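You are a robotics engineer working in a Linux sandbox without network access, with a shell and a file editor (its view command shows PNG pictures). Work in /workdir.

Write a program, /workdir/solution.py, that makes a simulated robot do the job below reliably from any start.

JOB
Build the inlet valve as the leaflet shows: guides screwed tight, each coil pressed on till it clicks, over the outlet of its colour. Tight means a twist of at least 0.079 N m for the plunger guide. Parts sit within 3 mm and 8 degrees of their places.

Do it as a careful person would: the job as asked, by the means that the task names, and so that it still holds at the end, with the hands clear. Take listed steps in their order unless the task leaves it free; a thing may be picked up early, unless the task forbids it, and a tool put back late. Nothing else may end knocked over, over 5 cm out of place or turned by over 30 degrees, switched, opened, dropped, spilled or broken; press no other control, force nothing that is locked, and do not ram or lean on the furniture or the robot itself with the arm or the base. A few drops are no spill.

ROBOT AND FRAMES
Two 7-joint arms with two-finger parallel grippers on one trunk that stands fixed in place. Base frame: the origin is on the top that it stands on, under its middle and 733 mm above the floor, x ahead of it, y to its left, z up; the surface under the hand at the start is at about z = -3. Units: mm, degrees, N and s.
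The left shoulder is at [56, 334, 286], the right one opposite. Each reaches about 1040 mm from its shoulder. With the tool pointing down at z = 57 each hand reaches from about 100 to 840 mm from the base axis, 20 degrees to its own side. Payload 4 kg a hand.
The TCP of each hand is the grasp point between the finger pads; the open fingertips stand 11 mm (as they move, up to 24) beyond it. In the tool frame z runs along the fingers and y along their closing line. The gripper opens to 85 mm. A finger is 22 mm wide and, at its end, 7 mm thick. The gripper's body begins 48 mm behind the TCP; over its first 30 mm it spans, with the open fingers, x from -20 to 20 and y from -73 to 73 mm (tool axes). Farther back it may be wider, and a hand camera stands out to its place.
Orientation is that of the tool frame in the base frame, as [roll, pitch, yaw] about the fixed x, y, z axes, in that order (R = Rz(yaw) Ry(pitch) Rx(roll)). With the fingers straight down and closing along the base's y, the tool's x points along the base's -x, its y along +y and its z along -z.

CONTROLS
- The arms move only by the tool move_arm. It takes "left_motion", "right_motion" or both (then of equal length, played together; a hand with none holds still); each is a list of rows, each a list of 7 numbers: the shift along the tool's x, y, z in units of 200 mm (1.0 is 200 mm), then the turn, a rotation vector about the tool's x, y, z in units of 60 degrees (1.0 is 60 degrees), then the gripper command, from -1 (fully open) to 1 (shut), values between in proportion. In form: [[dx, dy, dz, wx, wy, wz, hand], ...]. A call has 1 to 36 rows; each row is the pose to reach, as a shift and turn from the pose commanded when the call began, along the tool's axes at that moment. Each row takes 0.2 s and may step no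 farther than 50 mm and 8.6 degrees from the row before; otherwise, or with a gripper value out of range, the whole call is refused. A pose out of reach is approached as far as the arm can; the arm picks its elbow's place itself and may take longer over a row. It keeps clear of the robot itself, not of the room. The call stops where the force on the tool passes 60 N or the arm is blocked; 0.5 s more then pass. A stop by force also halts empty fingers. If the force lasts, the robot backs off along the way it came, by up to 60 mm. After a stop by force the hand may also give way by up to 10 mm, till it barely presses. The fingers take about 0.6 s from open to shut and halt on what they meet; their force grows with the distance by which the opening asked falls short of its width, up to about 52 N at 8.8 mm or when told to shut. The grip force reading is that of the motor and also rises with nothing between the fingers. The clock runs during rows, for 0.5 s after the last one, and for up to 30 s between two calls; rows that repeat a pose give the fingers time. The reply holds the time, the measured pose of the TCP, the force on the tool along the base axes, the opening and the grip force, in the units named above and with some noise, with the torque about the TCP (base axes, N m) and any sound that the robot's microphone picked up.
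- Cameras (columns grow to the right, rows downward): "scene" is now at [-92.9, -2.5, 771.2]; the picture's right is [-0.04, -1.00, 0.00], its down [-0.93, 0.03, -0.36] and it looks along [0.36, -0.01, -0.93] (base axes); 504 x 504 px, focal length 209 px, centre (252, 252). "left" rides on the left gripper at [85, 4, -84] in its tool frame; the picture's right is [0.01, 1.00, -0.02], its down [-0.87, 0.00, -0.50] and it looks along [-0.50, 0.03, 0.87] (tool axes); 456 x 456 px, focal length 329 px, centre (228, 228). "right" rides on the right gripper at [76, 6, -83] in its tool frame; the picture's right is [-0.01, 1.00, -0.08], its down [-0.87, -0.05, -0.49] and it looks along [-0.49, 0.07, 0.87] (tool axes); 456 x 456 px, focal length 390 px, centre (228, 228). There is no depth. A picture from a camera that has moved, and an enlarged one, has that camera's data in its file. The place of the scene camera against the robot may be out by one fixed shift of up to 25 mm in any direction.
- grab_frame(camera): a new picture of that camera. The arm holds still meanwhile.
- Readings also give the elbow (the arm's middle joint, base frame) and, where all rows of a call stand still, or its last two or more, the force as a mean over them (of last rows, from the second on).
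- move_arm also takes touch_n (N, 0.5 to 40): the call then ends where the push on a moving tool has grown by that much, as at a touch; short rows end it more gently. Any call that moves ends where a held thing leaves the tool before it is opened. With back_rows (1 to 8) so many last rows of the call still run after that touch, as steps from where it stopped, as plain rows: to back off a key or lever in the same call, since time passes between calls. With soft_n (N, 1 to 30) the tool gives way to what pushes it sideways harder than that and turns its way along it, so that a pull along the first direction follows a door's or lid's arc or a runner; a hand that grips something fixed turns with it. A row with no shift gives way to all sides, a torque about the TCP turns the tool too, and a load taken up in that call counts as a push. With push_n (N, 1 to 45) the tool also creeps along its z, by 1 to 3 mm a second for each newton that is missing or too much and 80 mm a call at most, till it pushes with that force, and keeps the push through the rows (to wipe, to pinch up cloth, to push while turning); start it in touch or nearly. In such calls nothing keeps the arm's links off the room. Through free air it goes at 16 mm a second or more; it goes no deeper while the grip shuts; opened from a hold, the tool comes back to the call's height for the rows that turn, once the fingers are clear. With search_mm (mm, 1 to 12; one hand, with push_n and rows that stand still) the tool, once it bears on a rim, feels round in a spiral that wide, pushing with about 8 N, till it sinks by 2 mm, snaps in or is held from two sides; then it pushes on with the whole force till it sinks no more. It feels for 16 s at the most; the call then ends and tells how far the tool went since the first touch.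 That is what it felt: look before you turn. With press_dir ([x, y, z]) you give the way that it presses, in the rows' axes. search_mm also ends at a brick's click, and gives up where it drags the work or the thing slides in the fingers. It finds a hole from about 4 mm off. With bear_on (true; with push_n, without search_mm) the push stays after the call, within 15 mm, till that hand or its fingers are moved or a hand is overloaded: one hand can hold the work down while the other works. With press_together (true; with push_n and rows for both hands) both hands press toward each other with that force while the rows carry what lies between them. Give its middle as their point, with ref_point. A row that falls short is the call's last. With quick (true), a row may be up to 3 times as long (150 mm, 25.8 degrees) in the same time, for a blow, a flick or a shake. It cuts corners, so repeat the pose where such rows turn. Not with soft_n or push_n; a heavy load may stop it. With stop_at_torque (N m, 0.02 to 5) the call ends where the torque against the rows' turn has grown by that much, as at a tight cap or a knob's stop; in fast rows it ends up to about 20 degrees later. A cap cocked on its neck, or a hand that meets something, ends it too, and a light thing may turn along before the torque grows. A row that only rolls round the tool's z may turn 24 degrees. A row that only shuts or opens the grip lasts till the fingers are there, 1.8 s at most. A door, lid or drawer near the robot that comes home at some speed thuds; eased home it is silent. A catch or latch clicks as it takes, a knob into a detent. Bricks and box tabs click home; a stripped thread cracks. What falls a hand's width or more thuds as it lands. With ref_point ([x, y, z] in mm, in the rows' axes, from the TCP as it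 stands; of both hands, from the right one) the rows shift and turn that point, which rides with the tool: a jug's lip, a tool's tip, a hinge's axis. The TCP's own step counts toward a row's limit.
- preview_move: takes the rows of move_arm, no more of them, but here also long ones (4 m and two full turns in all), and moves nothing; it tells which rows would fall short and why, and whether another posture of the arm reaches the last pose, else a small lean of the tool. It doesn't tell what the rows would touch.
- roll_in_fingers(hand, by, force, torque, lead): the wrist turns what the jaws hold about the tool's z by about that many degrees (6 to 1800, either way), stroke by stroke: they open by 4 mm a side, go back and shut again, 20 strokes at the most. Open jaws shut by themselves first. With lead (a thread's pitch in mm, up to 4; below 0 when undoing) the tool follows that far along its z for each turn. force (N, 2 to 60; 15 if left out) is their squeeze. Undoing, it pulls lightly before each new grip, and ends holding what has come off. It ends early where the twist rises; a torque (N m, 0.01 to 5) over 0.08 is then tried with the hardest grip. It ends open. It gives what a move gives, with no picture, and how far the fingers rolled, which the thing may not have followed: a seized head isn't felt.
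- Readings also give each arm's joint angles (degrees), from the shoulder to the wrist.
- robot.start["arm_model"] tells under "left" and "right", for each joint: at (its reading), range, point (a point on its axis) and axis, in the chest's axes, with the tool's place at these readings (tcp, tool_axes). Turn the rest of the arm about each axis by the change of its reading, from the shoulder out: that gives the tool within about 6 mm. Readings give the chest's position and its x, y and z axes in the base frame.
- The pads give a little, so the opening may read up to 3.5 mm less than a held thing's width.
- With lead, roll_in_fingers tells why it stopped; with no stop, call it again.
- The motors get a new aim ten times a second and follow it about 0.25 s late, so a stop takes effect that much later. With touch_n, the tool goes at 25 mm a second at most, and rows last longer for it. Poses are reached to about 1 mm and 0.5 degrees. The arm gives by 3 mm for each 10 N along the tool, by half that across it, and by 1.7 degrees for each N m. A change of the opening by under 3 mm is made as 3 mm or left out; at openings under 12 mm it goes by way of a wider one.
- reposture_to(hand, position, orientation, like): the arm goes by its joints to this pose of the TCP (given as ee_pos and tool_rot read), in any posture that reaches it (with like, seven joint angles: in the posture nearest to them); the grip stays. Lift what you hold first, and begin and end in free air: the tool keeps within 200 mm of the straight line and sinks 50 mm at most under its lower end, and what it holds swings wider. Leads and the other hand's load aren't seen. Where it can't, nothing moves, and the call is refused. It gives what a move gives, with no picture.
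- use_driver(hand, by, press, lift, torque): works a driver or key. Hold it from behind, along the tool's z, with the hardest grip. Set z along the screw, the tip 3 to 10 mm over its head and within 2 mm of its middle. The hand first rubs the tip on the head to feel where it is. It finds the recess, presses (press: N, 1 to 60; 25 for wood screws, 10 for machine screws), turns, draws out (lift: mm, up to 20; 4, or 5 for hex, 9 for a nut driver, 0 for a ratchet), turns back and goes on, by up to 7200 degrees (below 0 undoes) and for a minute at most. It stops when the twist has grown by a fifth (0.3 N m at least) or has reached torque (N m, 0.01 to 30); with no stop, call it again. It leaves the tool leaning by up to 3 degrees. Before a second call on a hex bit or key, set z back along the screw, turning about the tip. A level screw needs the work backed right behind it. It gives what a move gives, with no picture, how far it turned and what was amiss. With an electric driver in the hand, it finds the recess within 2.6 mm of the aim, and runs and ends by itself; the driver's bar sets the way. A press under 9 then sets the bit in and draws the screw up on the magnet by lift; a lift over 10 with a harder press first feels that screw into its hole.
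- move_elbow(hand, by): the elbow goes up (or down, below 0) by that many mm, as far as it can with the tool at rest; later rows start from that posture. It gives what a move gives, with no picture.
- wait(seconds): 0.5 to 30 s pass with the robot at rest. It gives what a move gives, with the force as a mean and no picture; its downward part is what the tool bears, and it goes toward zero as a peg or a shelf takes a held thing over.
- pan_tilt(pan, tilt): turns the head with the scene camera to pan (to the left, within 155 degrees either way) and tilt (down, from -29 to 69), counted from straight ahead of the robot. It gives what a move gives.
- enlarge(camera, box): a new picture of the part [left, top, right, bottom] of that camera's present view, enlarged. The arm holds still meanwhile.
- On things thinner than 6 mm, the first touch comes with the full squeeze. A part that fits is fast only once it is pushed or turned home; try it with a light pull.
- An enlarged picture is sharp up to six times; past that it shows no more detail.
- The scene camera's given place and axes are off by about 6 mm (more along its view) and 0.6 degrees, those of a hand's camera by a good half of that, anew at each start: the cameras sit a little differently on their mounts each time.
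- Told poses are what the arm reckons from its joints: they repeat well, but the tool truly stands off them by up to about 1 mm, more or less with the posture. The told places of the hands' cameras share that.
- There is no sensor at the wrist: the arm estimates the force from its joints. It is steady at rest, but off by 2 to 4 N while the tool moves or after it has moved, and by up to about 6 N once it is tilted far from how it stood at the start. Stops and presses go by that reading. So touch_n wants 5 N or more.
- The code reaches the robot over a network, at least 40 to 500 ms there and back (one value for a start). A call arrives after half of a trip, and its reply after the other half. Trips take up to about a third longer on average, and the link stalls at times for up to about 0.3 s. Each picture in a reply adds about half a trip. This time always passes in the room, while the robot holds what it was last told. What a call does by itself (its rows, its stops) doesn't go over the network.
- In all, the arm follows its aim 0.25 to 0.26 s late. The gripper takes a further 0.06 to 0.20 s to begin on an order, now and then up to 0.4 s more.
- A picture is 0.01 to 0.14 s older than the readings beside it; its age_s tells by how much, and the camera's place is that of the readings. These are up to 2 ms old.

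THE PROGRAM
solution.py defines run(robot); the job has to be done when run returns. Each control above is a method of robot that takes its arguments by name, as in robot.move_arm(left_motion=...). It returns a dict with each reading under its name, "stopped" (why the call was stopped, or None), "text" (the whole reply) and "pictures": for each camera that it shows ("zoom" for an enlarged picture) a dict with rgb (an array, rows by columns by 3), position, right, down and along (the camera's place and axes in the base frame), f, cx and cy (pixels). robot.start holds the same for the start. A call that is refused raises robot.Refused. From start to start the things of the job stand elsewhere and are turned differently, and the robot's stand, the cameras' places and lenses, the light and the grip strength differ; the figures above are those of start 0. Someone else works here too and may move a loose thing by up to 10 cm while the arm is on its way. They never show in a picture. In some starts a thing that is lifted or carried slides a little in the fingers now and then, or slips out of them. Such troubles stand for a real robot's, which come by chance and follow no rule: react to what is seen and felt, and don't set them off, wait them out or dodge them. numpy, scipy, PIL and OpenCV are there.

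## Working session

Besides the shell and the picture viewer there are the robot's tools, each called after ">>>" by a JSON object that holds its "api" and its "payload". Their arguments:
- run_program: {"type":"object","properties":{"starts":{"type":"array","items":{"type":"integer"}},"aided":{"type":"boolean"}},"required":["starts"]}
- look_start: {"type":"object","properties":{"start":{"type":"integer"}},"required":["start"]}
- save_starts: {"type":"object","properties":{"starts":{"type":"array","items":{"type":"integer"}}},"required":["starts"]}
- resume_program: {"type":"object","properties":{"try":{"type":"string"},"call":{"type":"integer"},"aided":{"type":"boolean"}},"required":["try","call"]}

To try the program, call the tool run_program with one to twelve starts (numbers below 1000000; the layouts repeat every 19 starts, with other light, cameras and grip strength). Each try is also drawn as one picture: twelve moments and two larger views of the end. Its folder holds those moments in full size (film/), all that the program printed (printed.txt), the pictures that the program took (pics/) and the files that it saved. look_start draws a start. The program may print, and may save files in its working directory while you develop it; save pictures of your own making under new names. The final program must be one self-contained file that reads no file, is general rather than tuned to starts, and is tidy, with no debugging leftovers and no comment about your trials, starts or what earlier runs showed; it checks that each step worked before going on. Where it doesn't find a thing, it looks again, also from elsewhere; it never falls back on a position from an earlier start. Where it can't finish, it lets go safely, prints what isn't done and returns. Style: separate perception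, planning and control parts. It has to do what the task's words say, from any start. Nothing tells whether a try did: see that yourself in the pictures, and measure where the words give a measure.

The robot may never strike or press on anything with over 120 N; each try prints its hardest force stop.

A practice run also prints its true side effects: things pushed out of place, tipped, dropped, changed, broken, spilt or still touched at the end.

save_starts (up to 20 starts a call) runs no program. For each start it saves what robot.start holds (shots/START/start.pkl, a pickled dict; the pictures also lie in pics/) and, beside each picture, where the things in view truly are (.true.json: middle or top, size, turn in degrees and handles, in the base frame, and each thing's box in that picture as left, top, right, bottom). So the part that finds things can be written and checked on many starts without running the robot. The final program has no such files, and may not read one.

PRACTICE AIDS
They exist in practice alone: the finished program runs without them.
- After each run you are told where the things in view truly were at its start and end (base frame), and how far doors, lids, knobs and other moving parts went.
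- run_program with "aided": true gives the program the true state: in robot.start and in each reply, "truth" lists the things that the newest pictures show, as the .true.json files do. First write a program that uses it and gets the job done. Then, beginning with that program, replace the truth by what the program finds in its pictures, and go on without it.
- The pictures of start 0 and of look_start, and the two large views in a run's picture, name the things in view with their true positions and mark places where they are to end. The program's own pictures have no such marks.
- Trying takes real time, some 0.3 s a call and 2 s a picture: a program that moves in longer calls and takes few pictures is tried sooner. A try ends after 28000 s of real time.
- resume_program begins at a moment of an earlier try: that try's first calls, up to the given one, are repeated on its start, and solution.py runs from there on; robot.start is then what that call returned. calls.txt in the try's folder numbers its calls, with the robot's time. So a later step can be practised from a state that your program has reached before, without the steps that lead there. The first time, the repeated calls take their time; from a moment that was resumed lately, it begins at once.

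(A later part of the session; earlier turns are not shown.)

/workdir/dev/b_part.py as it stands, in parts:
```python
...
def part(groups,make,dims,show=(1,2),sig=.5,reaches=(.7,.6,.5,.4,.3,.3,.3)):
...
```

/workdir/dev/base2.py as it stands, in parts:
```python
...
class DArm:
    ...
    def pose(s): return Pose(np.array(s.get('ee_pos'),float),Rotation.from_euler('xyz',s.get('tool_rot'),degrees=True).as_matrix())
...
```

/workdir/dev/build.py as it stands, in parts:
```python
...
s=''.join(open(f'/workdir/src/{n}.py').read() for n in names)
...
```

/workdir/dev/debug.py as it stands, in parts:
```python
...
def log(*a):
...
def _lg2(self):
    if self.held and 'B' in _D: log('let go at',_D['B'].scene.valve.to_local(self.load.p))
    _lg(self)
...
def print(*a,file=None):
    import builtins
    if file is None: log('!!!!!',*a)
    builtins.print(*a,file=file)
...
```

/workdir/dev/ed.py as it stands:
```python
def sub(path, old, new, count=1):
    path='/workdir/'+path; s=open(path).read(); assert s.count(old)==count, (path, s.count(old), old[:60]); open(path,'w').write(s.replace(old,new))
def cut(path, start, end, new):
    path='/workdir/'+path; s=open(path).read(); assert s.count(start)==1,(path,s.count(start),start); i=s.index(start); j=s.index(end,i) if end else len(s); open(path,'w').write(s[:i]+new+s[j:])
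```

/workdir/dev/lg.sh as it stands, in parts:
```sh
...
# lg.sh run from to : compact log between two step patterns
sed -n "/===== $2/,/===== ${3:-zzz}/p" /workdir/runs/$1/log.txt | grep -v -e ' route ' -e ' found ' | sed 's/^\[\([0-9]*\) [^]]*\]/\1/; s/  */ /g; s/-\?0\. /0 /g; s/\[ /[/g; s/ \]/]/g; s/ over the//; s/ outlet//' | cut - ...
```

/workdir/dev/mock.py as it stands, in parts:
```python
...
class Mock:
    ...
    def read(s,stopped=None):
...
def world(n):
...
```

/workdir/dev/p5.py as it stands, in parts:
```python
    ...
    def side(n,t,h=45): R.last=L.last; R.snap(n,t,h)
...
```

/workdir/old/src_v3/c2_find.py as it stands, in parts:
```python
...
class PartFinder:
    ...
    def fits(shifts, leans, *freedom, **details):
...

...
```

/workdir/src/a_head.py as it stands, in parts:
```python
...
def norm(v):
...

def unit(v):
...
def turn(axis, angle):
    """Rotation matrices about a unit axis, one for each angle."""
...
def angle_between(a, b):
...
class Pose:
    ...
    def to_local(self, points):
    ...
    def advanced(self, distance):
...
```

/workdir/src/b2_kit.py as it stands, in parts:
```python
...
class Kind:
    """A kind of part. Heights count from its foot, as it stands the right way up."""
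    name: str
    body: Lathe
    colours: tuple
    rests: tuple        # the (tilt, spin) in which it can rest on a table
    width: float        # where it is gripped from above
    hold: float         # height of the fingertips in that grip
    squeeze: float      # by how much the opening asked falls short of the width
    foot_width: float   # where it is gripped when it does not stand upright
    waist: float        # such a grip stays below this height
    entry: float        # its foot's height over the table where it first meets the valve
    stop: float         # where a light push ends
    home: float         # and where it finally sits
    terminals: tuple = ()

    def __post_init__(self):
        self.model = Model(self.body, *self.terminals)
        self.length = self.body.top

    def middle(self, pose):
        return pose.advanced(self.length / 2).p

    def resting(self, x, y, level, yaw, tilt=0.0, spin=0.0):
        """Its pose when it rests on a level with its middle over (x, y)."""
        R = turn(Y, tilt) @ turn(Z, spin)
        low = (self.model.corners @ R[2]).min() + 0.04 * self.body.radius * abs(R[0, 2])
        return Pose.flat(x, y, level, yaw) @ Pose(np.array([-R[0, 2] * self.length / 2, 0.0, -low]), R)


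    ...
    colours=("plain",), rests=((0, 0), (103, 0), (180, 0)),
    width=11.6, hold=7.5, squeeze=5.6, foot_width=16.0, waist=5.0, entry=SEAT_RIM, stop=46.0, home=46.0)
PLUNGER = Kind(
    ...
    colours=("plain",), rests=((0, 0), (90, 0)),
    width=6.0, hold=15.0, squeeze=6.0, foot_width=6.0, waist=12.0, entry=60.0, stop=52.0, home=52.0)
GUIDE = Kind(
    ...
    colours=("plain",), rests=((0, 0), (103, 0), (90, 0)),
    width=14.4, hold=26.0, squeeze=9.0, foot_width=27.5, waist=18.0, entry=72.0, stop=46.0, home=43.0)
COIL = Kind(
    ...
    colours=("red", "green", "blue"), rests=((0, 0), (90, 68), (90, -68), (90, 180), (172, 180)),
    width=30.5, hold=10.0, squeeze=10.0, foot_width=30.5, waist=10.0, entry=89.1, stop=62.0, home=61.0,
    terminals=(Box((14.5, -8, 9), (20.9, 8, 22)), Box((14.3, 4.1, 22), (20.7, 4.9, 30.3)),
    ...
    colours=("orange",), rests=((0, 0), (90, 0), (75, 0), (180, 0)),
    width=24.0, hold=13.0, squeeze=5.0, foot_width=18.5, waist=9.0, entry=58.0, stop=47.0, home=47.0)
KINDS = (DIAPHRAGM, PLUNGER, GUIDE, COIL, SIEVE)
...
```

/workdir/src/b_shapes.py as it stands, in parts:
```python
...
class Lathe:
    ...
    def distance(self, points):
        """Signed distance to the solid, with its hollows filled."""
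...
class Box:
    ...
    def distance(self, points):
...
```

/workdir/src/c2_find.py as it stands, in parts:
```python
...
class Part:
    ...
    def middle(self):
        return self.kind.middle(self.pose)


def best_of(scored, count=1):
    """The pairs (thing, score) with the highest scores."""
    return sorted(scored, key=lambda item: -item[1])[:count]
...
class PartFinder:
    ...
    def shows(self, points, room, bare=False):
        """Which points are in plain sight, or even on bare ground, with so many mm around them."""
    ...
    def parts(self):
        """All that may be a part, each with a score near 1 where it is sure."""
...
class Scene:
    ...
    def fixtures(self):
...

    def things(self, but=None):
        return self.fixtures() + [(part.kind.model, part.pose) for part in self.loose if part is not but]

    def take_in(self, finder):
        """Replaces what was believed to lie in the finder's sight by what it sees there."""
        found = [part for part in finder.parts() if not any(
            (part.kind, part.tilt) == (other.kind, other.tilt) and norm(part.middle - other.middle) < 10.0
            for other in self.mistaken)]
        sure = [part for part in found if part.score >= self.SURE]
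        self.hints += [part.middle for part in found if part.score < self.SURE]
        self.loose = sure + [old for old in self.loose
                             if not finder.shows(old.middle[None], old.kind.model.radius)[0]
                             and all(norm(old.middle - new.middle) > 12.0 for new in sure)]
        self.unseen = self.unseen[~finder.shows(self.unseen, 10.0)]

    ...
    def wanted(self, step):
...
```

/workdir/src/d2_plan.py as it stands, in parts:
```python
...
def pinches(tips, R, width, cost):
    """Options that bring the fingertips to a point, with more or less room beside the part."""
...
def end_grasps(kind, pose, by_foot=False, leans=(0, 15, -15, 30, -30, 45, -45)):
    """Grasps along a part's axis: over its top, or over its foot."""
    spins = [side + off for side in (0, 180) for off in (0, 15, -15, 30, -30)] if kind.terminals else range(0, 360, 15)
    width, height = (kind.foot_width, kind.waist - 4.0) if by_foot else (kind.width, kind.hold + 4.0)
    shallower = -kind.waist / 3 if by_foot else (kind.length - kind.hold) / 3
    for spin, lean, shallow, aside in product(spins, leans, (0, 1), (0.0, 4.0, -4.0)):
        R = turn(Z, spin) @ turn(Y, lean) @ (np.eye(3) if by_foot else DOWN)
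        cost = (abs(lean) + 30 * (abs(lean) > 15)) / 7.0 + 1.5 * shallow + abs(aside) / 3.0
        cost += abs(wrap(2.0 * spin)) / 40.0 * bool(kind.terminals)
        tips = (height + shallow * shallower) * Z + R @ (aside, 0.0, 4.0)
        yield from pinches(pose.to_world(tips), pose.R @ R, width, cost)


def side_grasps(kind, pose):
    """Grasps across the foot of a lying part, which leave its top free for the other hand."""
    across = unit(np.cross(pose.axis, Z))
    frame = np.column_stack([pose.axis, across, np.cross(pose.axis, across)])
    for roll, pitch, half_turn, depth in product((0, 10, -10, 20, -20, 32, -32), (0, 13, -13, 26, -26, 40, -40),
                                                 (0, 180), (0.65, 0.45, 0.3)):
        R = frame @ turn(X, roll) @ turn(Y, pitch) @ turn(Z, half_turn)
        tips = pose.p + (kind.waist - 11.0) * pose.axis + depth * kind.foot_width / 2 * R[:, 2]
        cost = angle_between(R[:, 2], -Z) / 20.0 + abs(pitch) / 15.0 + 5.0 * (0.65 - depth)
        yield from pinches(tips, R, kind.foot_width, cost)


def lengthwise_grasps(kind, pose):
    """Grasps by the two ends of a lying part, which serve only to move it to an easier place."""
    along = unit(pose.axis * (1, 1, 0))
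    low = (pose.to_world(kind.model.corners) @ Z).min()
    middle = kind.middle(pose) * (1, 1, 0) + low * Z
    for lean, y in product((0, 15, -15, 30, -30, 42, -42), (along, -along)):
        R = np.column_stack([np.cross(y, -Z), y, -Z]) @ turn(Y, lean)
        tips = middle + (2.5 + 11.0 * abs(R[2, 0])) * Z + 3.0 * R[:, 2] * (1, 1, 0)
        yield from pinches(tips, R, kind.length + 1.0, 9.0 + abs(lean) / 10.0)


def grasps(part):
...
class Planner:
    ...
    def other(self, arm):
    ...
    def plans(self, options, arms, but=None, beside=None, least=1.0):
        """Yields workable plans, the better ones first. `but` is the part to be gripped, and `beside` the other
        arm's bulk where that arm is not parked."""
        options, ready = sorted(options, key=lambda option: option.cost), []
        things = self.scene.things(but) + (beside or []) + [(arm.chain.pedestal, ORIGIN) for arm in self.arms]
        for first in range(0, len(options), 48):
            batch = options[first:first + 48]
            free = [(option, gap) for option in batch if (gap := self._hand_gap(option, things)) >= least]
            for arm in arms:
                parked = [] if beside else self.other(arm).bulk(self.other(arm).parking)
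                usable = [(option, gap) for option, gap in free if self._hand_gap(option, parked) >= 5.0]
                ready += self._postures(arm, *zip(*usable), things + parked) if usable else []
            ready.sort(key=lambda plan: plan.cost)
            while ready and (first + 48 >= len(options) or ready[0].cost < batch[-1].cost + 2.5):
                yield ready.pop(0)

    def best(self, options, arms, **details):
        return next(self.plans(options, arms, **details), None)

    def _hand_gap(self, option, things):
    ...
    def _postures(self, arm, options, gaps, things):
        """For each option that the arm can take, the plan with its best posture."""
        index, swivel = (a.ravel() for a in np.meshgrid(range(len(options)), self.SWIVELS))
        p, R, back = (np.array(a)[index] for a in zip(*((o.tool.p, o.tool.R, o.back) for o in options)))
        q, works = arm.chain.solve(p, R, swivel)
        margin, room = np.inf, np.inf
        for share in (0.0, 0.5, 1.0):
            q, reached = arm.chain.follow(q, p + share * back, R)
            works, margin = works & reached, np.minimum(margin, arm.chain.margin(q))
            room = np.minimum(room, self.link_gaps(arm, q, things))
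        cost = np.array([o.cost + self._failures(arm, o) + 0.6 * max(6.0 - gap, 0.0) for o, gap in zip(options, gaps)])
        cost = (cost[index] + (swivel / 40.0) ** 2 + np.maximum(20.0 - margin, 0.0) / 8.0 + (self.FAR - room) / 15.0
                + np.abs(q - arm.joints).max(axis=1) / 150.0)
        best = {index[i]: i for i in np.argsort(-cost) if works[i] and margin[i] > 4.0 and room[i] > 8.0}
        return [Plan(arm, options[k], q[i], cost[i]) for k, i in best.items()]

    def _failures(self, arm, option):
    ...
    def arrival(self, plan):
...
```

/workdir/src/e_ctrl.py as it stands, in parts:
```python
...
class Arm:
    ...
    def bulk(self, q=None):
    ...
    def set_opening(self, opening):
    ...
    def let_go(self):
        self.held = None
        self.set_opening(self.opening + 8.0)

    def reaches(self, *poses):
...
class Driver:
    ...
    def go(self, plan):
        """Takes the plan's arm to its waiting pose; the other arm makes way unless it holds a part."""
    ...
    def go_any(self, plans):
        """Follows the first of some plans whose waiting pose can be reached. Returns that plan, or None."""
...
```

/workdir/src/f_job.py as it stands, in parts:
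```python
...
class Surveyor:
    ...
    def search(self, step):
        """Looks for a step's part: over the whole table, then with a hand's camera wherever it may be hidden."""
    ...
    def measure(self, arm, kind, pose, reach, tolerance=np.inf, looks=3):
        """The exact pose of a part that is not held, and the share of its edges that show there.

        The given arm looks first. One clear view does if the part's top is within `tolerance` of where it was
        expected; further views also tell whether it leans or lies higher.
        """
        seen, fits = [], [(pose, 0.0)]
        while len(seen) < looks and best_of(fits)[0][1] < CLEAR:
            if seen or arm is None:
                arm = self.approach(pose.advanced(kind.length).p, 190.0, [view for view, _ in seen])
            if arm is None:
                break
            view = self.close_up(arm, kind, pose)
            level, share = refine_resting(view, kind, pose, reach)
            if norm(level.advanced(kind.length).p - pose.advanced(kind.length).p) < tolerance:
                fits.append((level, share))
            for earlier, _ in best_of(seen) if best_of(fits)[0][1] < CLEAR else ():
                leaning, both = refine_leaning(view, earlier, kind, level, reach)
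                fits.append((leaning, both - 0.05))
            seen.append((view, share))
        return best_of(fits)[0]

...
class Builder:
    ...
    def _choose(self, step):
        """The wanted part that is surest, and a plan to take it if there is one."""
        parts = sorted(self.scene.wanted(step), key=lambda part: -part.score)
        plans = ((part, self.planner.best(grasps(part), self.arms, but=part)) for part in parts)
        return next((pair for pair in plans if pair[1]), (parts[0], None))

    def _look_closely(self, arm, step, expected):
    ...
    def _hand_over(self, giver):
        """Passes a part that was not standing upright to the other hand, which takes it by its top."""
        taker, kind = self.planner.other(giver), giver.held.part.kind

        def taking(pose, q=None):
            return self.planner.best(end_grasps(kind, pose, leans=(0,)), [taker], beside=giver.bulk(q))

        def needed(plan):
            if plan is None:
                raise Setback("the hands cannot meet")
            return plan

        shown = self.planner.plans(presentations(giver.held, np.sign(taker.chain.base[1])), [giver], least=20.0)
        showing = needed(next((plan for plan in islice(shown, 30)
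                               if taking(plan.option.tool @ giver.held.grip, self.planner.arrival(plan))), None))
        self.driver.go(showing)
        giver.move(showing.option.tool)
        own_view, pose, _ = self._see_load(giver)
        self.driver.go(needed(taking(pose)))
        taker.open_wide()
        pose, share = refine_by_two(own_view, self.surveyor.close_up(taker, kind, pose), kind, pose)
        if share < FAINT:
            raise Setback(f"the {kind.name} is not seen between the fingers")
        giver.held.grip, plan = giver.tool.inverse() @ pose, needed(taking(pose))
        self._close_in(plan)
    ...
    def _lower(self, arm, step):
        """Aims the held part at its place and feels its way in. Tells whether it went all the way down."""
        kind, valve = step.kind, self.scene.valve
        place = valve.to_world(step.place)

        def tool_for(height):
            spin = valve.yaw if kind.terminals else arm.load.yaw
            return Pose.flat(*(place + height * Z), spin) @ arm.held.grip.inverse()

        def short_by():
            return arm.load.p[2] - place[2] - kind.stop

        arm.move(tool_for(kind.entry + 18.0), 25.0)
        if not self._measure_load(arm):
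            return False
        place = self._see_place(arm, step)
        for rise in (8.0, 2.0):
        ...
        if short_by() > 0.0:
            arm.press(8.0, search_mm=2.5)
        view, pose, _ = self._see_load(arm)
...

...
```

```bash
cd /workdir && python3 - <<'EOF'
exec(open('dev/ed.py').read())
K,P,F,E,J,D='src/b2_kit.py','src/d2_plan.py','src/c2_find.py','src/e_ctrl.py','src/f_job.py','dev/debug.py'
sub(K,'squeeze=5.6','squeeze=8.0')
sub(E,'''        self.held = None
        self.set_opening(self.opening + 8.0)
''','''        width, self.held = self.held.width, None
        self.set_opening(max(self.opening, width) + 8.0)
''')
sub(P,'(0.0, 4.0, -4.0))','(0.0, 3.5, -3.5, 6.5, -6.5))')
sub(P,'abs(aside) / 3.0','(aside / 4.0) ** 2')
sub(F,'''        return self.kind.middle(self.pose)
''','''        return self.kind.middle(self.pose)

    def covers(self, other):
        return self.kind.model.distance(self.pose.to_local((*other.middle[:2], self.middle[2]))) < 2.5
''')
cut(F,'        self.loose = sure + [old','        self.unseen = self.unseen[~','''        hidden = [old for old in self.loose if not finder.shows(old.middle[None], old.kind.model.radius)[0]
                  and all(norm(old.middle - new.middle) > 12.0 for new in sure if new.kind is old.kind)]
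        self.loose = [part for part in sure + hidden
                      if not any(other.score > part.score and other.covers(part) for other in sure + hidden)]
''')
cut(F,'    def things(self, but=None):','    def take_in','''    def parts(self, but=None):
        return [(part.kind.model, part.pose) for part in self.loose if part is not but]

    def things(self):
        return self.fixtures() + self.parts()

''')
cut(P,'        """Yields workable plans','    def best(self','''        """Yields workable plans, the better ones first and those that may brush a loose part last.

        `but` is the part to be gripped, and `beside` the other arm's bulk where that arm is not parked.
        """
        options, ready = sorted(options, key=lambda option: option.cost), []
        things = self.scene.fixtures() + (beside or []) + [(arm.chain.pedestal, ORIGIN) for arm in self.arms]
        for first in range(0, len(options), 48):
            batch = options[first:first + 48]
            free = [(option, min(gap, self._hand_gap(option, self.scene.parts(but))))
                    for option in batch if (gap := self._hand_gap(option, things)) >= least]
            for arm in arms:
                parked = [] if beside else self.other(arm).bulk(self.other(arm).parking)
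                usable = [(option, gap) for option, gap in free if self._hand_gap(option, parked) >= 5.0]
                ready += self._postures(arm, *zip(*usable), things + parked) if usable else []
            ready.sort(key=lambda plan: plan.cost)
            while ready and (first + 48 >= len(options) or ready[0].cost < batch[-1].cost + 2.5):
                yield ready.pop(0)

''')
sub(P,'''        cost = np.array([o.cost + self._failures(arm, o) + 0.6 * max(6.0 - gap, 0.0) for o, gap in zip(options, gaps)])
''','''        cost = np.array([option.cost + self._failures(arm, option) + 0.6 * max(6.0 - gap, 0.0) + 15.0 * (gap < 1.0)
                         for option, gap in zip(options, gaps)])
''')
sub(D,"    if self.held and 'B' in _D: log('let go at',","    if self.held and 'B' in _D: log('let go o',self.opening,'at',")
EOF
python3 dev/build.py; cat > dev/t_grasp.py <<'EOF'
exec(open('/workdir/dev/mock.py').read())
for n in map(int,sys.argv[1:]):
    S,P,arms,R=world(95+n); out=[]
    for p in S.loose:
        t=time.time(); pl=P.best(grasps(p),arms,but=p); t=time.time()-t
        if pl is None or pl.cost>3.5:
            out.append('%s(%d,%d) %s %.1fs'%(p.kind.name[0],*p.middle[:2],'NONE' if pl is None else '%s %.1f/%.1f gap %.1f'%(pl.arm.side[0],pl.option.cost,pl.cost,P._hand_gap(pl.option,S.fixtures()+[(a.chain.pedestal,ORIGIN) for a in arms])),t))
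    print(n,*out,sep=' | ',flush=True)
EOF
python3 dev/t_grasp.py 1 2 6 9 14 16
```

```text
2231 lines
undefined {'refusal', 'setback'} unused set() long 10
1 | s(205,-465) r 2.1/4.6 gap 40.0 1.0s | g(367,19) l 3.6/6.7 gap 2.3 0.7s | g(118,253) r 10.5/12.1 gap 9.5 0.9s
2 | d(366,74) l 0.8/4.4 gap 1.6 0.6s | g(413,-127) r 1.8/4.1 gap 3.6 0.2s
6 | d(265,67) r 2.6/5.8 gap 2.7 1.5s | g(85,57) r 5.8/9.9 gap 1.1 1.7s | g(164,278) r 4.6/6.6 gap 6.7 0.6s | p(123,288) r 9.3/11.6 gap 4.5 2.7s | p(133,244) r 2.1/4.2 gap 5.0 0.5s | d(-13,248) r 2.1/3.7 gap 13.0 0.4s
9 | d(500,214) l 9.3/11.9 gap 3.8 2.0s | g(188,56) r 3.6/6.2 gap 4.2 0.6s | g(81,69) r 10.5/11.7 gap 13.9 1.1s | c(318,-113) l 1.5/4.6 gap 2.7 0.2s
14 | d(375,96) l 2.6/6.2 gap 1.7 1.9s | g(102,244) r 1.4/4.4 gap 8.1 0.1s | c(270,-404) r 2.1/3.7 gap 40.0 0.2s
16 | g(306,155) r 3.6/7.4 gap 4.0 1.0s | c(112,-243) l 2.1/3.9 gap 13.4 0.1s | d(273,97) r 0.8/4.5 gap 1.6 0.6s
```

>>> {"api": "run_program", "payload": {"starts": [1,6,9,3], "aided": true}}

```text
start 1: the program ran to its end; ended at 1164 s after 648 calls; force stops 0; side effects: none; picture: runs/031_start1/film.png
truly, at the start (base frame, mm): valve diaphragm middle [362.0, 128.0, 5.0], turned 53.0 degrees; valve diaphragm middle [330.0, 287.0, 5.0], turned -123.0 degrees; plunger guide middle [367.0, 19.0, 10.0], turned -83.0 degrees; red valve coil middle [340.0, -176.0, 11.0], turned -174.0 degrees; plunger guide middle [118.0, 253.0, 10.0], turned 45.0 degrees; blue valve coil middle [248.0, -184.0, 11.0], turned -168.0 degrees; plunger guide middle [491.0, 245.0, 10.0], turned 25.0 degrees; green valve coil middle [307.0, -239.0, 11.0], turned -47.0 degrees; inlet valve leaflet middle [581.0, -86.0, 131.0], turned -88.0 degrees
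truly, at the end (base frame, mm): inlet sieve middle [329.0, -44.0, 55.0], turned -37.0 degrees; plunger guide middle [275.0, -98.0, 64.0], turned -86.0 degrees; red valve coil middle [274.0, 6.0, 72.0], turned -88.0 degrees; plunger guide middle [273.0, -46.0, 64.0], turned -148.0 degrees; blue valve coil middle [276.0, -46.0, 72.0], turned -88.0 degrees; plunger guide middle [271.0, 6.0, 64.0], turned 144.0 degrees; green valve coil middle [278.0, -98.0, 72.0], turned -87.0 degrees
coil over the blue outlet: the coil is no longer where it was seen
The valve is built.
real 983 s

start 6: the program ran to its end; ended at 1449 s after 788 calls; force stops 0; side effects: none; picture: runs/031_start6/film.png
truly, at the start (base frame, mm): inlet sieve middle [233.0, -101.0, 8.0], turned 41.0 degrees; plunger guide middle [85.0, 57.0, 9.0], turned -158.0 degrees; red valve coil middle [156.0, -230.0, 11.0], turned -64.0 degrees; plunger guide middle [164.0, 278.0, 9.0], turned -120.0 degrees; blue valve coil middle [192.0, 172.0, 11.0], turned -127.0 degrees; plunger guide middle [78.0, 179.0, 9.0], turned -158.0 degrees; green valve coil middle [307.0, -162.0, 11.0], turned 24.0 degrees; inlet valve leaflet middle [468.0, 40.0, 130.0], turned -81.0 degrees
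truly, at the end (base frame, mm): inlet sieve middle [233.0, -101.0, 8.0], turned 41.0 degrees; plunger guide middle [85.0, 57.0, 9.0], turned -158.0 degrees; red valve coil middle [156.0, -230.0, 11.0], turned -64.0 degrees; plunger guide middle [173.0, 65.0, 64.0], turned -106.0 degrees; blue valve coil middle [192.0, 172.0, 11.0], turned -127.0 degrees; plunger guide middle [185.0, 15.0, 64.0], turned 178.0 degrees; green valve coil middle [307.0, -162.0, 11.0], turned 24.0 degrees
guide over the green outlet: no guide was found
guide over the green outlet: no guide was found
Not done: guide over the green outlet, coil over the red outlet, coil over the blue outlet, coil over the green outlet, sieve in the inlet.
real 1097 s

start 9: the program ran to its end; ended at 1131 s after 610 calls; force stops 0; side effects: none; picture: runs/031_start9/film.png
truly, at the start (base frame, mm): valve diaphragm middle [447.0, 355.0, 6.0], turned 159.0 degrees; valve diaphragm middle [500.0, 214.0, 6.0], turned 141.0 degrees; steel plunger middle [254.0, 183.0, 16.0], turned -73.0 degrees; inlet sieve middle [208.0, -117.0, 9.0], turned -161.0 degrees; plunger guide middle [188.0, 56.0, 11.0], turned 108.0 degrees; red valve coil middle [231.0, -282.0, 12.0], turned -136.0 degrees; plunger guide middle [81.0, 69.0, 11.0], turned 121.0 degrees; blue valve coil middle [316.0, -115.0, 12.0], turned 112.0 degrees; plunger guide middle [137.0, -102.0, 11.0], turned 152.0 degrees; green valve coil middle [376.0, 104.0, 12.0], turned 40.0 degrees; inlet valve leaflet middle [583.0, -7.0, 132.0], turned -79.0 degrees
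truly, at the end (base frame, mm): inlet sieve middle [337.0, 24.0, 56.0], turned 180.0 degrees; plunger guide middle [292.0, -39.0, 66.0], turned 135.0 degrees; red valve coil middle [275.0, 64.0, 74.0], turned -79.0 degrees; plunger guide middle [272.0, 64.0, 66.0], turned 147.0 degrees; blue valve coil middle [285.0, 13.0, 74.0], turned -79.0 degrees; plunger guide middle [282.0, 13.0, 66.0], turned -110.0 degrees; green valve coil middle [295.0, -38.0, 74.0], turned -79.0 degrees
The valve is built.
real 904 s

start 3: the program ran to its end; ended at 1212 s after 616 calls; force stops 0; side effects: none; picture: runs/031_start3/film.png
truly, at the start (base frame, mm): steel plunger middle [393.0, 130.0, 13.0], turned -136.0 degrees; valve diaphragm middle [521.0, 167.0, 3.0], turned -8.0 degrees; steel plunger middle [361.0, 99.0, 13.0], turned -136.0 degrees; steel plunger middle [328.0, 67.0, 13.0], turned -136.0 degrees; inlet sieve middle [436.0, 196.0, 6.0], turned 125.0 degrees; plunger guide middle [325.0, -65.0, 8.0], turned 66.0 degrees; red valve coil middle [-97.0, -36.0, 9.0], turned 67.0 degrees; plunger guide middle [406.0, -37.0, 8.0], turned -110.0 degrees; blue valve coil middle [62.0, -224.0, 9.0], turned 90.0 degrees; plunger guide middle [134.0, 13.0, 8.0], turned -156.0 degrees; green valve coil middle [196.0, -237.0, 9.0], turned 52.0 degrees; inlet valve leaflet middle [355.0, -355.0, 128.0], turned -134.0 degrees
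truly, at the end (base frame, mm): inlet sieve middle [230.0, -105.0, 53.0], turned 109.0 degrees; plunger guide middle [154.0, -101.0, 62.0], turned 63.0 degrees; red valve coil middle [231.0, -31.0, 70.0], turned -136.0 degrees; plunger guide middle [229.0, -29.0, 62.0], turned -163.0 degrees; blue valve coil middle [194.0, -67.0, 70.0], turned -136.0 degrees; plunger guide middle [192.0, -65.0, 62.0], turned -88.0 degrees; green valve coil middle [156.0, -103.0, 70.0], turned -136.0 degrees
The valve is built.
real 1008 s
```

```bash
cd /workdir && cat > dev/st.py <<'EOF'
"""st.py run-prefix...: share ranges and oddities from the logs"""
import sys,glob,re,collections,numpy as np
sh=collections.defaultdict(list)
for pre in sys.argv[1:]:
  for d in sorted(glob.glob(f'/workdir/runs/{pre}*')):
    step=''; odd=[]
    for l in open(d+'/log.txt'):
        m=re.match(r'\[(\d+) [^\]]*\] (.*)',l)
        if not m: odd.append(l.strip()[:150]); continue
        n,t=m.groups(); t=re.sub(r' +',' ',t).replace('[ ','[').strip()
        if t.startswith('====='): step=t
        f=re.match(r'(rest|last|seat|sock|held|two) (\w+) (-?[\d.]+)',t)
        if f:
            s=float(f[3]); sh[f[1],f[2]].append(s); e=re.search(r'ERR \[([^\]]*)\] tilt (\d+)/(\d+)',t)
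            err=np.linalg.norm([float(x) for x in e[1].split()]) if e else 0
            if s<0.45 or 1.7<err or (e and abs(int(e[2])-int(e[3]))>3): odd.append(n+' '+t[:130])
        elif any(k in t for k in ('!!!!!','REFUSED','search_mm','left the tool','thud','crack','preview','None','force on')) or ('rolled' in t and not re.search(r"rolled': (6[5-9]|7[0-6])",t)): odd.append(n+' '+t[:150])
    print('##',d.split('/')[-1]); print('\n'.join(odd[:25]))
for tag in ('rest','last','held','two','sock','seat'):
    print(tag,' '.join('%s %d %.2f/%.2f'%(k[1],len(v),min(v),np.median(v)) for k,v in sh.items() if k[0]==tag))
EOF
python3 dev/st.py 031; sed -n '/===== guide over the green/,$p' runs/031_start6/log.txt | head -8 | cut -c1-200
```

```text
## 031_start1
237 rest plun 0.25 d [0.1 0.1 -0. ] rot [-0.1 0. 0. ] ERR [-6.3 47.5 -0.3] tilt 0/0 d047_rest
240 rest plun 0.14 d [2.6 4. 0. ] rot [-0. -0. 0.] ERR [-3.8 51.4 -0.3] tilt 0/0 d048_rest
240 two plun 0.33 d [-2.5 -5. -15.9] rot [-0.2 0.2 -0. ] ERR [-1.9 42.3 -16.2] tilt 0/20 d049_two
245 rest plun 0.16 d [5.8 -1.4 -0. ] rot [-0. -0. 0.] ERR [-0.7 46. -0.3] tilt 0/0 d050_rest
245 two plun 0.33 d [-4. 3.2 -15.2] rot [0.3 0. -0.1] ERR [-2.5 48.2 -15.5] tilt 0/19 d051_two
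263 held plun 0.42 d [0.2 -0. 0. ] rot [0. 0.2 -0. ] ERR [-0.3 0.8 0.6] tilt 1/0 d055_held
317 held guid 0.67 d [-1.4 0.4 -0. ] rot [0. 1.6 -0. ] ERR [-0.6 0.2 1.9] tilt 1/2 d063_held
322 move_arm r {'push_n': 8.0, 'search_mm': 2.5} [271.6, 4.9, 93.2] F [-0.4, 1.7, 1.2] o 13.6 stopped in row 5 (right hand): it sank and bears again, or i
323 held guid 0.65 d [0. 0. -0.] rot [-0.1 0.4 0. ] ERR [-1.4 0.7 2.1] tilt 0/1 d064_held
450 move_arm r {'push_n': 8.0, 'search_mm': 2.5} [273.9, -98.7, 96.7] F [1.3, -0.3, 0.1] o 14.4 stopped in row 5 (right hand): it sank and bears again, or
451 held guid 0.45 d [1.2 0.4 0. ] rot [0. 0.3 0. ] ERR [2.1 1.1 -1.5] tilt 0/0 d083_held
500 last coil 0.13 d [-0.5 -2.6 -0. ] rot [-0.1 -0.2 11.5] ERR [50.9 8.3 -0.3] tilt 0/1 d092_last
500 !!!!! coil over the blue outlet: the coil is no longer where it was seen
508 rest coil 0.13 d [-0.3 -5.2 0. ] rot [0.1 0.4 -5.5] ERR [51.1 5.7 -0.2] tilt 0/1 d094_rest
638 held siev 0.63 d [-1. 0.5 0. ] rot [0. -1.6 0. ] ERR [-1.6 0.1 1.1] tilt 0/2 d115_held
648 !!!!! The valve is built.
648 !!!!! real 983 s
## 031_start3
205 held plun 0.40 d [-0.3 0. -0. ] rot [0.1 0. -0. ] ERR [0.2 1.4 -0.2] tilt 0/0 d034_held
211 two plun 0.44 d [0. -0.6 -0.6] rot [-0.1 0.5 -0. ] ERR [1.1 0.3 -0.3] tilt 0/1 d035_two
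273 held plun 0.50 d [-0.9 0.2 -0. ] rot [-0. -0.1 -0. ] ERR [-1.6 0.3 0.8] tilt 0/0 d049_held
349 two guid 0.59 d [-0.4 -1.8 0.3] rot [0.4 -0.1 -0.1] ERR [1.6 -0.8 0.1] tilt 50/50 d062_two
428 move_arm l {'push_n': 8.0, 'search_mm': 2.5} [155.1, -101.3, 92.6] F [-5.9, 0.6, 9.2] o 14.4 {'the left tool went since the first touch': [0.1, -0.1, 
532 last coil 0.68 d [0.2 0.2 0. ] rot [0.2 -0.4 0. ] ERR [1.8 -0.2 -0.1] tilt 0/0 d089_last
548 move_arm l {'push_n': 8.0, 'search_mm': 2.5} [185.9, -63.5, 91.2] F [1.0, -0.1, 4.9] o 30.0 stopped in row 5 (left hand): it sank and bears again, or 
616 !!!!! The valve is built.
616 !!!!! real 1008 s
## 031_start6
187 preview right hand would fall short: row 2 (row 2: the arm would meet the robot's body; short by 3.0 mm and 0.0 degrees; no clear posture reaches the 
237 rest plun 0.22 d [-0.1 0.1 0. ] rot [-0.1 0. -0. ] ERR [-4.5 14.4 -0.5] tilt 0/0 d041_rest
240 rest plun 0.10 d [2.4 6.9 0. ] rot [0.2 -0.8 0. ] ERR [-2. 21.2 -0.5] tilt 0/1 d042_rest
240 two plun 0.14 d [1.2 -5.9 8.1] rot [-1.4 -0.2 -0. ] ERR [-1.9 20.6 7.6] tilt 0/4 d043_two
245 rest plun 0.14 d [-3.1 -4.5 -0. ] rot [0. -0. 0.] ERR [-7.4 9.8 -0.5] tilt 0/0 d044_rest
245 two plun 0.38 d [5.3 0.7 -16.8] rot [0.1 -0.3 0. ] ERR [-8.9 15.3 -17.3] tilt 0/16 d045_two
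254 last plun 0.71 d [-0.6 -1.4 -0. ] rot [0.1 0.2 -0. ] ERR [-0.7 -1.6 -0.5] tilt 0/0 d048_last
263 held plun 0.63 d [0.2 -0.3 0. ] rot [0. -0.3 -0.1] ERR [1.3 -0.4 -1.2] tilt 0/0 d049_held
308 last guid 0.73 d [0. 0.2 -0. ] rot [-0.1 0. 0.1] ERR [0.3 1.6 0.6] tilt 103/103 d060_last
519 route right None
584 !!!!! guide over the green outlet: no guide was found
721 route right None
786 !!!!! guide over the green outlet: no guide was found
788 !!!!! Not done: guide over the green outlet, coil over the red outlet, coil over the blue outlet, coil over the green outlet, sieve in the inlet.
788 !!!!! real 1097 s
## 031_start9
136 rest diap 0.86 d [-0.2 0.3 -0. ] rot [0.1 -0. 0. ] ERR [0. 1.8 0.6] tilt 0/0 d022_rest
165 rest diap 0.84 d [-0.6 0.7 -0. ] rot [0.1 0. 0. ] ERR [-1.4 0.8 0.6] tilt 0/0 d027_rest
235 held plun 0.65 d [0.2 0.1 -0. ] rot [0.1 -0.2 0. ] ERR [1.8 0.7 -0.2] tilt 1/0 d037_held
237 sock diap 0.66 d [0.2 0.2 -0. ] rot [0.2 0.3 0. ] ERR [0. 1.6 0.6] tilt 0/0 d038_sock
253 last plun 0.71 d [-0. 0.1 -0. ] rot [-0.2 0.3 -0. ] ERR [0.3 1.7 0.6] tilt 0/0 d042_last
268 held plun 0.39 d [0.5 0.3 0. ] rot [0.1 0. -0. ] ERR [1.2 1.1 -0.1] tilt 1/0 d045_held
276 rest plun 0.27 d [-0. 5.4 0. ] rot [-0. 0. -0.] ERR [7. -36.8 0.6] tilt 0/0 d048_rest
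280 rest plun 0.25 d [2.3 3.4 -0. ] rot [0.2 -0.2 0. ] ERR [-2. 24.1 0.6] tilt 0/2 d050_rest
284 rest plun 0.78 d [0.2 -0.4 -0. ] rot [0. 0. 0.] ERR [0.1 1.6 0.6] tilt 0/0 d052_rest
289 last plun 0.78 d [-0.2 0.4 0. ] rot [0. -0. -0.] ERR [-0.1 2. 0.6] tilt 0/0 d053_last
314 rest guid 0.63 d [0. -0.3 -0. ] rot [-0.2 -0.1 0.8] ERR [-0.3 1.8 0.7] tilt 103/103 d060_rest
349 held guid 0.61 d [0.2 0.4 0. ] rot [0. 0.6 0.1] ERR [1.4 0.8 -0.6] tilt 50/49 d065_held
405 held guid 0.54 d [0.2 -0.3 0. ] rot [0. -0.6 -0.3] ERR [0.9 -1.4 -0.4] tilt 50/49 d073_held
411 two guid 0.76 d [0.7 1.2 -0.1] rot [0.4 0.1 0.2] ERR [-0.7 2.2 -0.3] tilt 50/50 d074_two
426 held guid 0.56 d [-0.5 1. -0. ] rot [0.1 0.5 -0. ] ERR [-1.2 1.1 1.6] tilt 0/0 d075_held
443 rest guid 0.61 d [0.4 0.4 0. ] rot [-0. -0. 3.3] ERR [0.3 1.8 0.7] tilt 103/103 d079_rest
448 last guid 0.58 d [0.1 -0.3 0. ] rot [-0.1 -0. 0.1] ERR [0.4 1.5 0.7] tilt 103/103 d080_last
610 !!!!! The valve is built.
610 !!!!! real 904 s
rest diap 13 0.82/0.89 plun 21 0.10/0.73 guid 20 0.49/0.70 coil 12 0.13/0.74 siev 4 0.76/0.91
last diap 13 0.82/0.85 plun 13 0.70/0.75 guid 13 0.53/0.69 coil 11 0.13/0.70 siev 4 0.69/0.82
held diap 12 0.51/0.58 plun 14 0.39/0.56 guid 25 0.45/0.61 coil 10 0.64/0.68 siev 3 0.51/0.56
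two plun 7 0.14/0.38 guid 12 0.51/0.63
sock diap 12 0.66/0.73
seat diap 13 0.69/0.76 plun 14 0.61/0.70 guid 11 0.63/0.68 coil 10 0.57/0.69 siev 3 0.78/0.89
[404 767s/627] ===== guide over the green outlet
[405 769s/628]    route left 2
[420 776s/645] found cg(307,-165)0.92 cb(189,174)0.95 cr(153,-231)1.01 g/103(85,56)0.70 s(233,-100)1.02 s/75(100,69)0.36 p/90(46,-492)0.35 p(169,-413)0.41 p(169,400)0.37 d074_find
[420 776s/645] go right [200. 225. 161.] tilt 15 yaw 160 cost 0.6/1.7 open 85.0 q [ 68  43   0  73 -16  66 -81]
[420 776s/645]    route right 3
[427 798s/655] found cb(190,174)0.54 d075_find
[427 798s/655] go right [123.  83. 184.] tilt 0 yaw -160 cost 0.0/0.2 open 85.0 q [ 81  22   0 103   0  55 -61]
[430 801s/658] found g/103(84,58)0.89 d076_find
```

```bash
cd /workdir && python3 - <<'EOF'
exec(open('dev/ed.py').read())
K,P,F,E,J,D='src/b2_kit.py','src/d2_plan.py','src/c2_find.py','src/e_ctrl.py','src/f_job.py','dev/debug.py'
sub(K,'''    width: float        # where it is gripped from above
    hold: float         # height of the fingertips in that grip
    squeeze: float      # by how much the opening asked falls short of the width
    foot_width: float   # where it is gripped when it does not stand upright
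    waist: float        # such a grip stays below this height
''','''    hold: float         # height of the fingertips when it is gripped by its top
    waist: float        # and how high the fingers reach when it is gripped by its foot
    squeeze: float      # by how much the opening asked falls short of its width
''')
sub(K,'width=11.6, hold=7.5, squeeze=8.0, foot_width=16.0, waist=5.0,','hold=7.5, waist=5.0, squeeze=8.0,')
sub(K,'width=6.0, hold=15.0, squeeze=6.0, foot_width=6.0, waist=12.0,','hold=15.0, waist=12.0, squeeze=6.2,')
sub(K,'width=14.4, hold=26.0, squeeze=9.0, foot_width=27.5, waist=18.0,','hold=26.0, waist=18.0, squeeze=10.0,')
sub(K,'width=30.5, hold=10.0, squeeze=10.0, foot_width=30.5, waist=10.0,','hold=10.0, waist=10.0, squeeze=10.5,')
sub(K,'width=24.0, hold=13.0, squeeze=5.0, foot_width=18.5, waist=9.0,','hold=13.0, waist=9.0, squeeze=6.0,')
sub(K,'''        self.length = self.body.top

''','''        self.length = self.body.top
        self.width = self.width_between(self.hold, self.length)

    def width_between(self, low, high):
        return 2.0 * max(r for r, bottom, top in self.body.drums if bottom < high and top > low)

''')
sub(P,'(kind.foot_width, kind.waist - 4.0) if by_foot else (kind.width, kind.hold + 4.0)','(kind.width_between(0, kind.waist), kind.waist - 4) if by_foot else (kind.width, kind.hold + 4)')
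cut(P,'def side_grasps(','def lengthwise_grasps','''def side_grasps(kind, pose):
    """Grasps across a lying part. Those near its foot leave its top free for the other hand."""
    across = unit(np.cross(pose.axis, Z))
    frame = np.column_stack([pose.axis, across, np.cross(pose.axis, across)])
    for (higher, dearer), roll, pitch, half_turn, depth in product(
            ((0.0, 0.0), (0.2, 2.0), (0.5, 8.0), (1.0, 9.0)), (0, 10, -10, 20, -20, 32, -32),
            (0, 13, -13, 26, -26, 40, -40), (0, 180), (0.65, 0.45, 0.3)):
        height = kind.waist - 11.0 + higher * (kind.length - kind.waist)
        width = kind.width_between(height - 11.0, height + 11.0)
        R = frame @ turn(X, roll) @ turn(Y, pitch) @ turn(Z, half_turn)
        cost = dearer + angle_between(R[:, 2], -Z) / 20.0 + abs(pitch) / 15.0 + 5.0 * (0.65 - depth)
        yield from pinches(pose.advanced(height).p + depth * width / 2 * R[:, 2], R, width, cost)


''')
sub(J,'''        """The wanted part that is surest, and a plan to take it if there is one."""
        parts = sorted(self.scene.wanted(step), key=lambda part: -part.score)
        plans = ((part, self.planner.best(grasps(part), self.arms, but=part)) for part in parts)
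        return next((pair for pair in plans if pair[1]), (parts[0], None))
''','''        """The wanted part that is surest and easiest to take, and a plan for that if there is one."""
        plans = {part: self.planner.best(grasps(part), self.arms, but=part) for part in self.scene.wanted(step)}
        return min(plans.items(), key=lambda pair: (pair[1].cost if pair[1] else 100.0) - 30.0 * pair[0].score)
''')
sub(J,'''                fits.append((leaning, both - 0.05))
''','''                if kind.middle(leaning)[2] > kind.middle(pose)[2] - 2.5:
                    fits.append((leaning, both - 0.05))
''')
sub(J,'''        """Passes a part that was not standing upright to the other hand, which takes it by its top."""
''','''        """Passes a part to the other hand, which takes it by its top. Returns the arm that then holds it."""
''')
sub(J,'''        showing = needed(next((plan for plan in islice(shown, 30)
                               if taking(plan.option.tool @ giver.held.grip, self.planner.arrival(plan))), None))
        self.driver.go(showing)
''','''        showing = self.driver.go_any(plan for plan in islice(shown, 30)
                                     if taking(plan.option.tool @ giver.held.grip, self.planner.arrival(plan)))
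        if showing is None:
            return giver
''')
sub(D,"    if file is None: log('!!!!!',*a)","    if file is None and not a[0].startswith(('real','The valve')): log('!!!!!',*a)")
EOF
python3 dev/build.py; python3 dev/t_grasp.py 1 2 3 6 9 16 17
```

```text
2236 lines
undefined {'setback', 'refusal'} unused set() long 10
1 | s(205,-465) r 2.1/4.6 gap 40.0 0.9s | g(367,19) l 3.6/6.7 gap 2.3 0.8s | g(118,253) r 10.5/12.1 gap 9.5 1.9s
2 | d(366,74) l 0.8/4.4 gap 1.6 0.6s | g(413,-127) r 1.8/4.3 gap 3.3 0.2s
3 | g(325,-65) r 3.6/6.1 gap 3.3 0.7s | c(66,-224) l 4.4/6.0 gap 8.2 0.6s | g(134,13) r 2.8/5.1 gap 4.6 0.5s | c(-94,-37) r 11.5/13.1 gap 6.9 1.2s
6 | d(265,67) r 2.6/5.8 gap 2.7 1.4s | g(85,57) r 3.4/5.9 gap 4.1 0.7s | g(164,278) r 4.6/6.6 gap 6.6 0.9s | p(123,288) r 9.3/11.6 gap 4.5 2.7s | p(133,244) r 2.1/4.2 gap 5.0 0.5s | d(-13,248) r 2.1/3.7 gap 13.0 0.4s
9 | d(500,214) l 9.3/11.9 gap 3.8 2.0s | g(188,56) r 3.6/6.5 gap 3.7 0.9s | g(81,69) r 10.5/11.7 gap 13.9 2.5s | c(318,-113) l 1.5/4.8 gap 2.3 0.3s
16 | g(306,155) r 3.6/7.7 gap 3.8 1.6s | c(112,-243) l 2.1/3.9 gap 13.5 0.1s | d(273,97) r 0.8/4.5 gap 1.6 0.6s
17 | g(367,63) l 2.8/5.4 gap 3.3 0.5s | c(157,-327) r 10.7/12.2 gap 19.2 1.5s
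```

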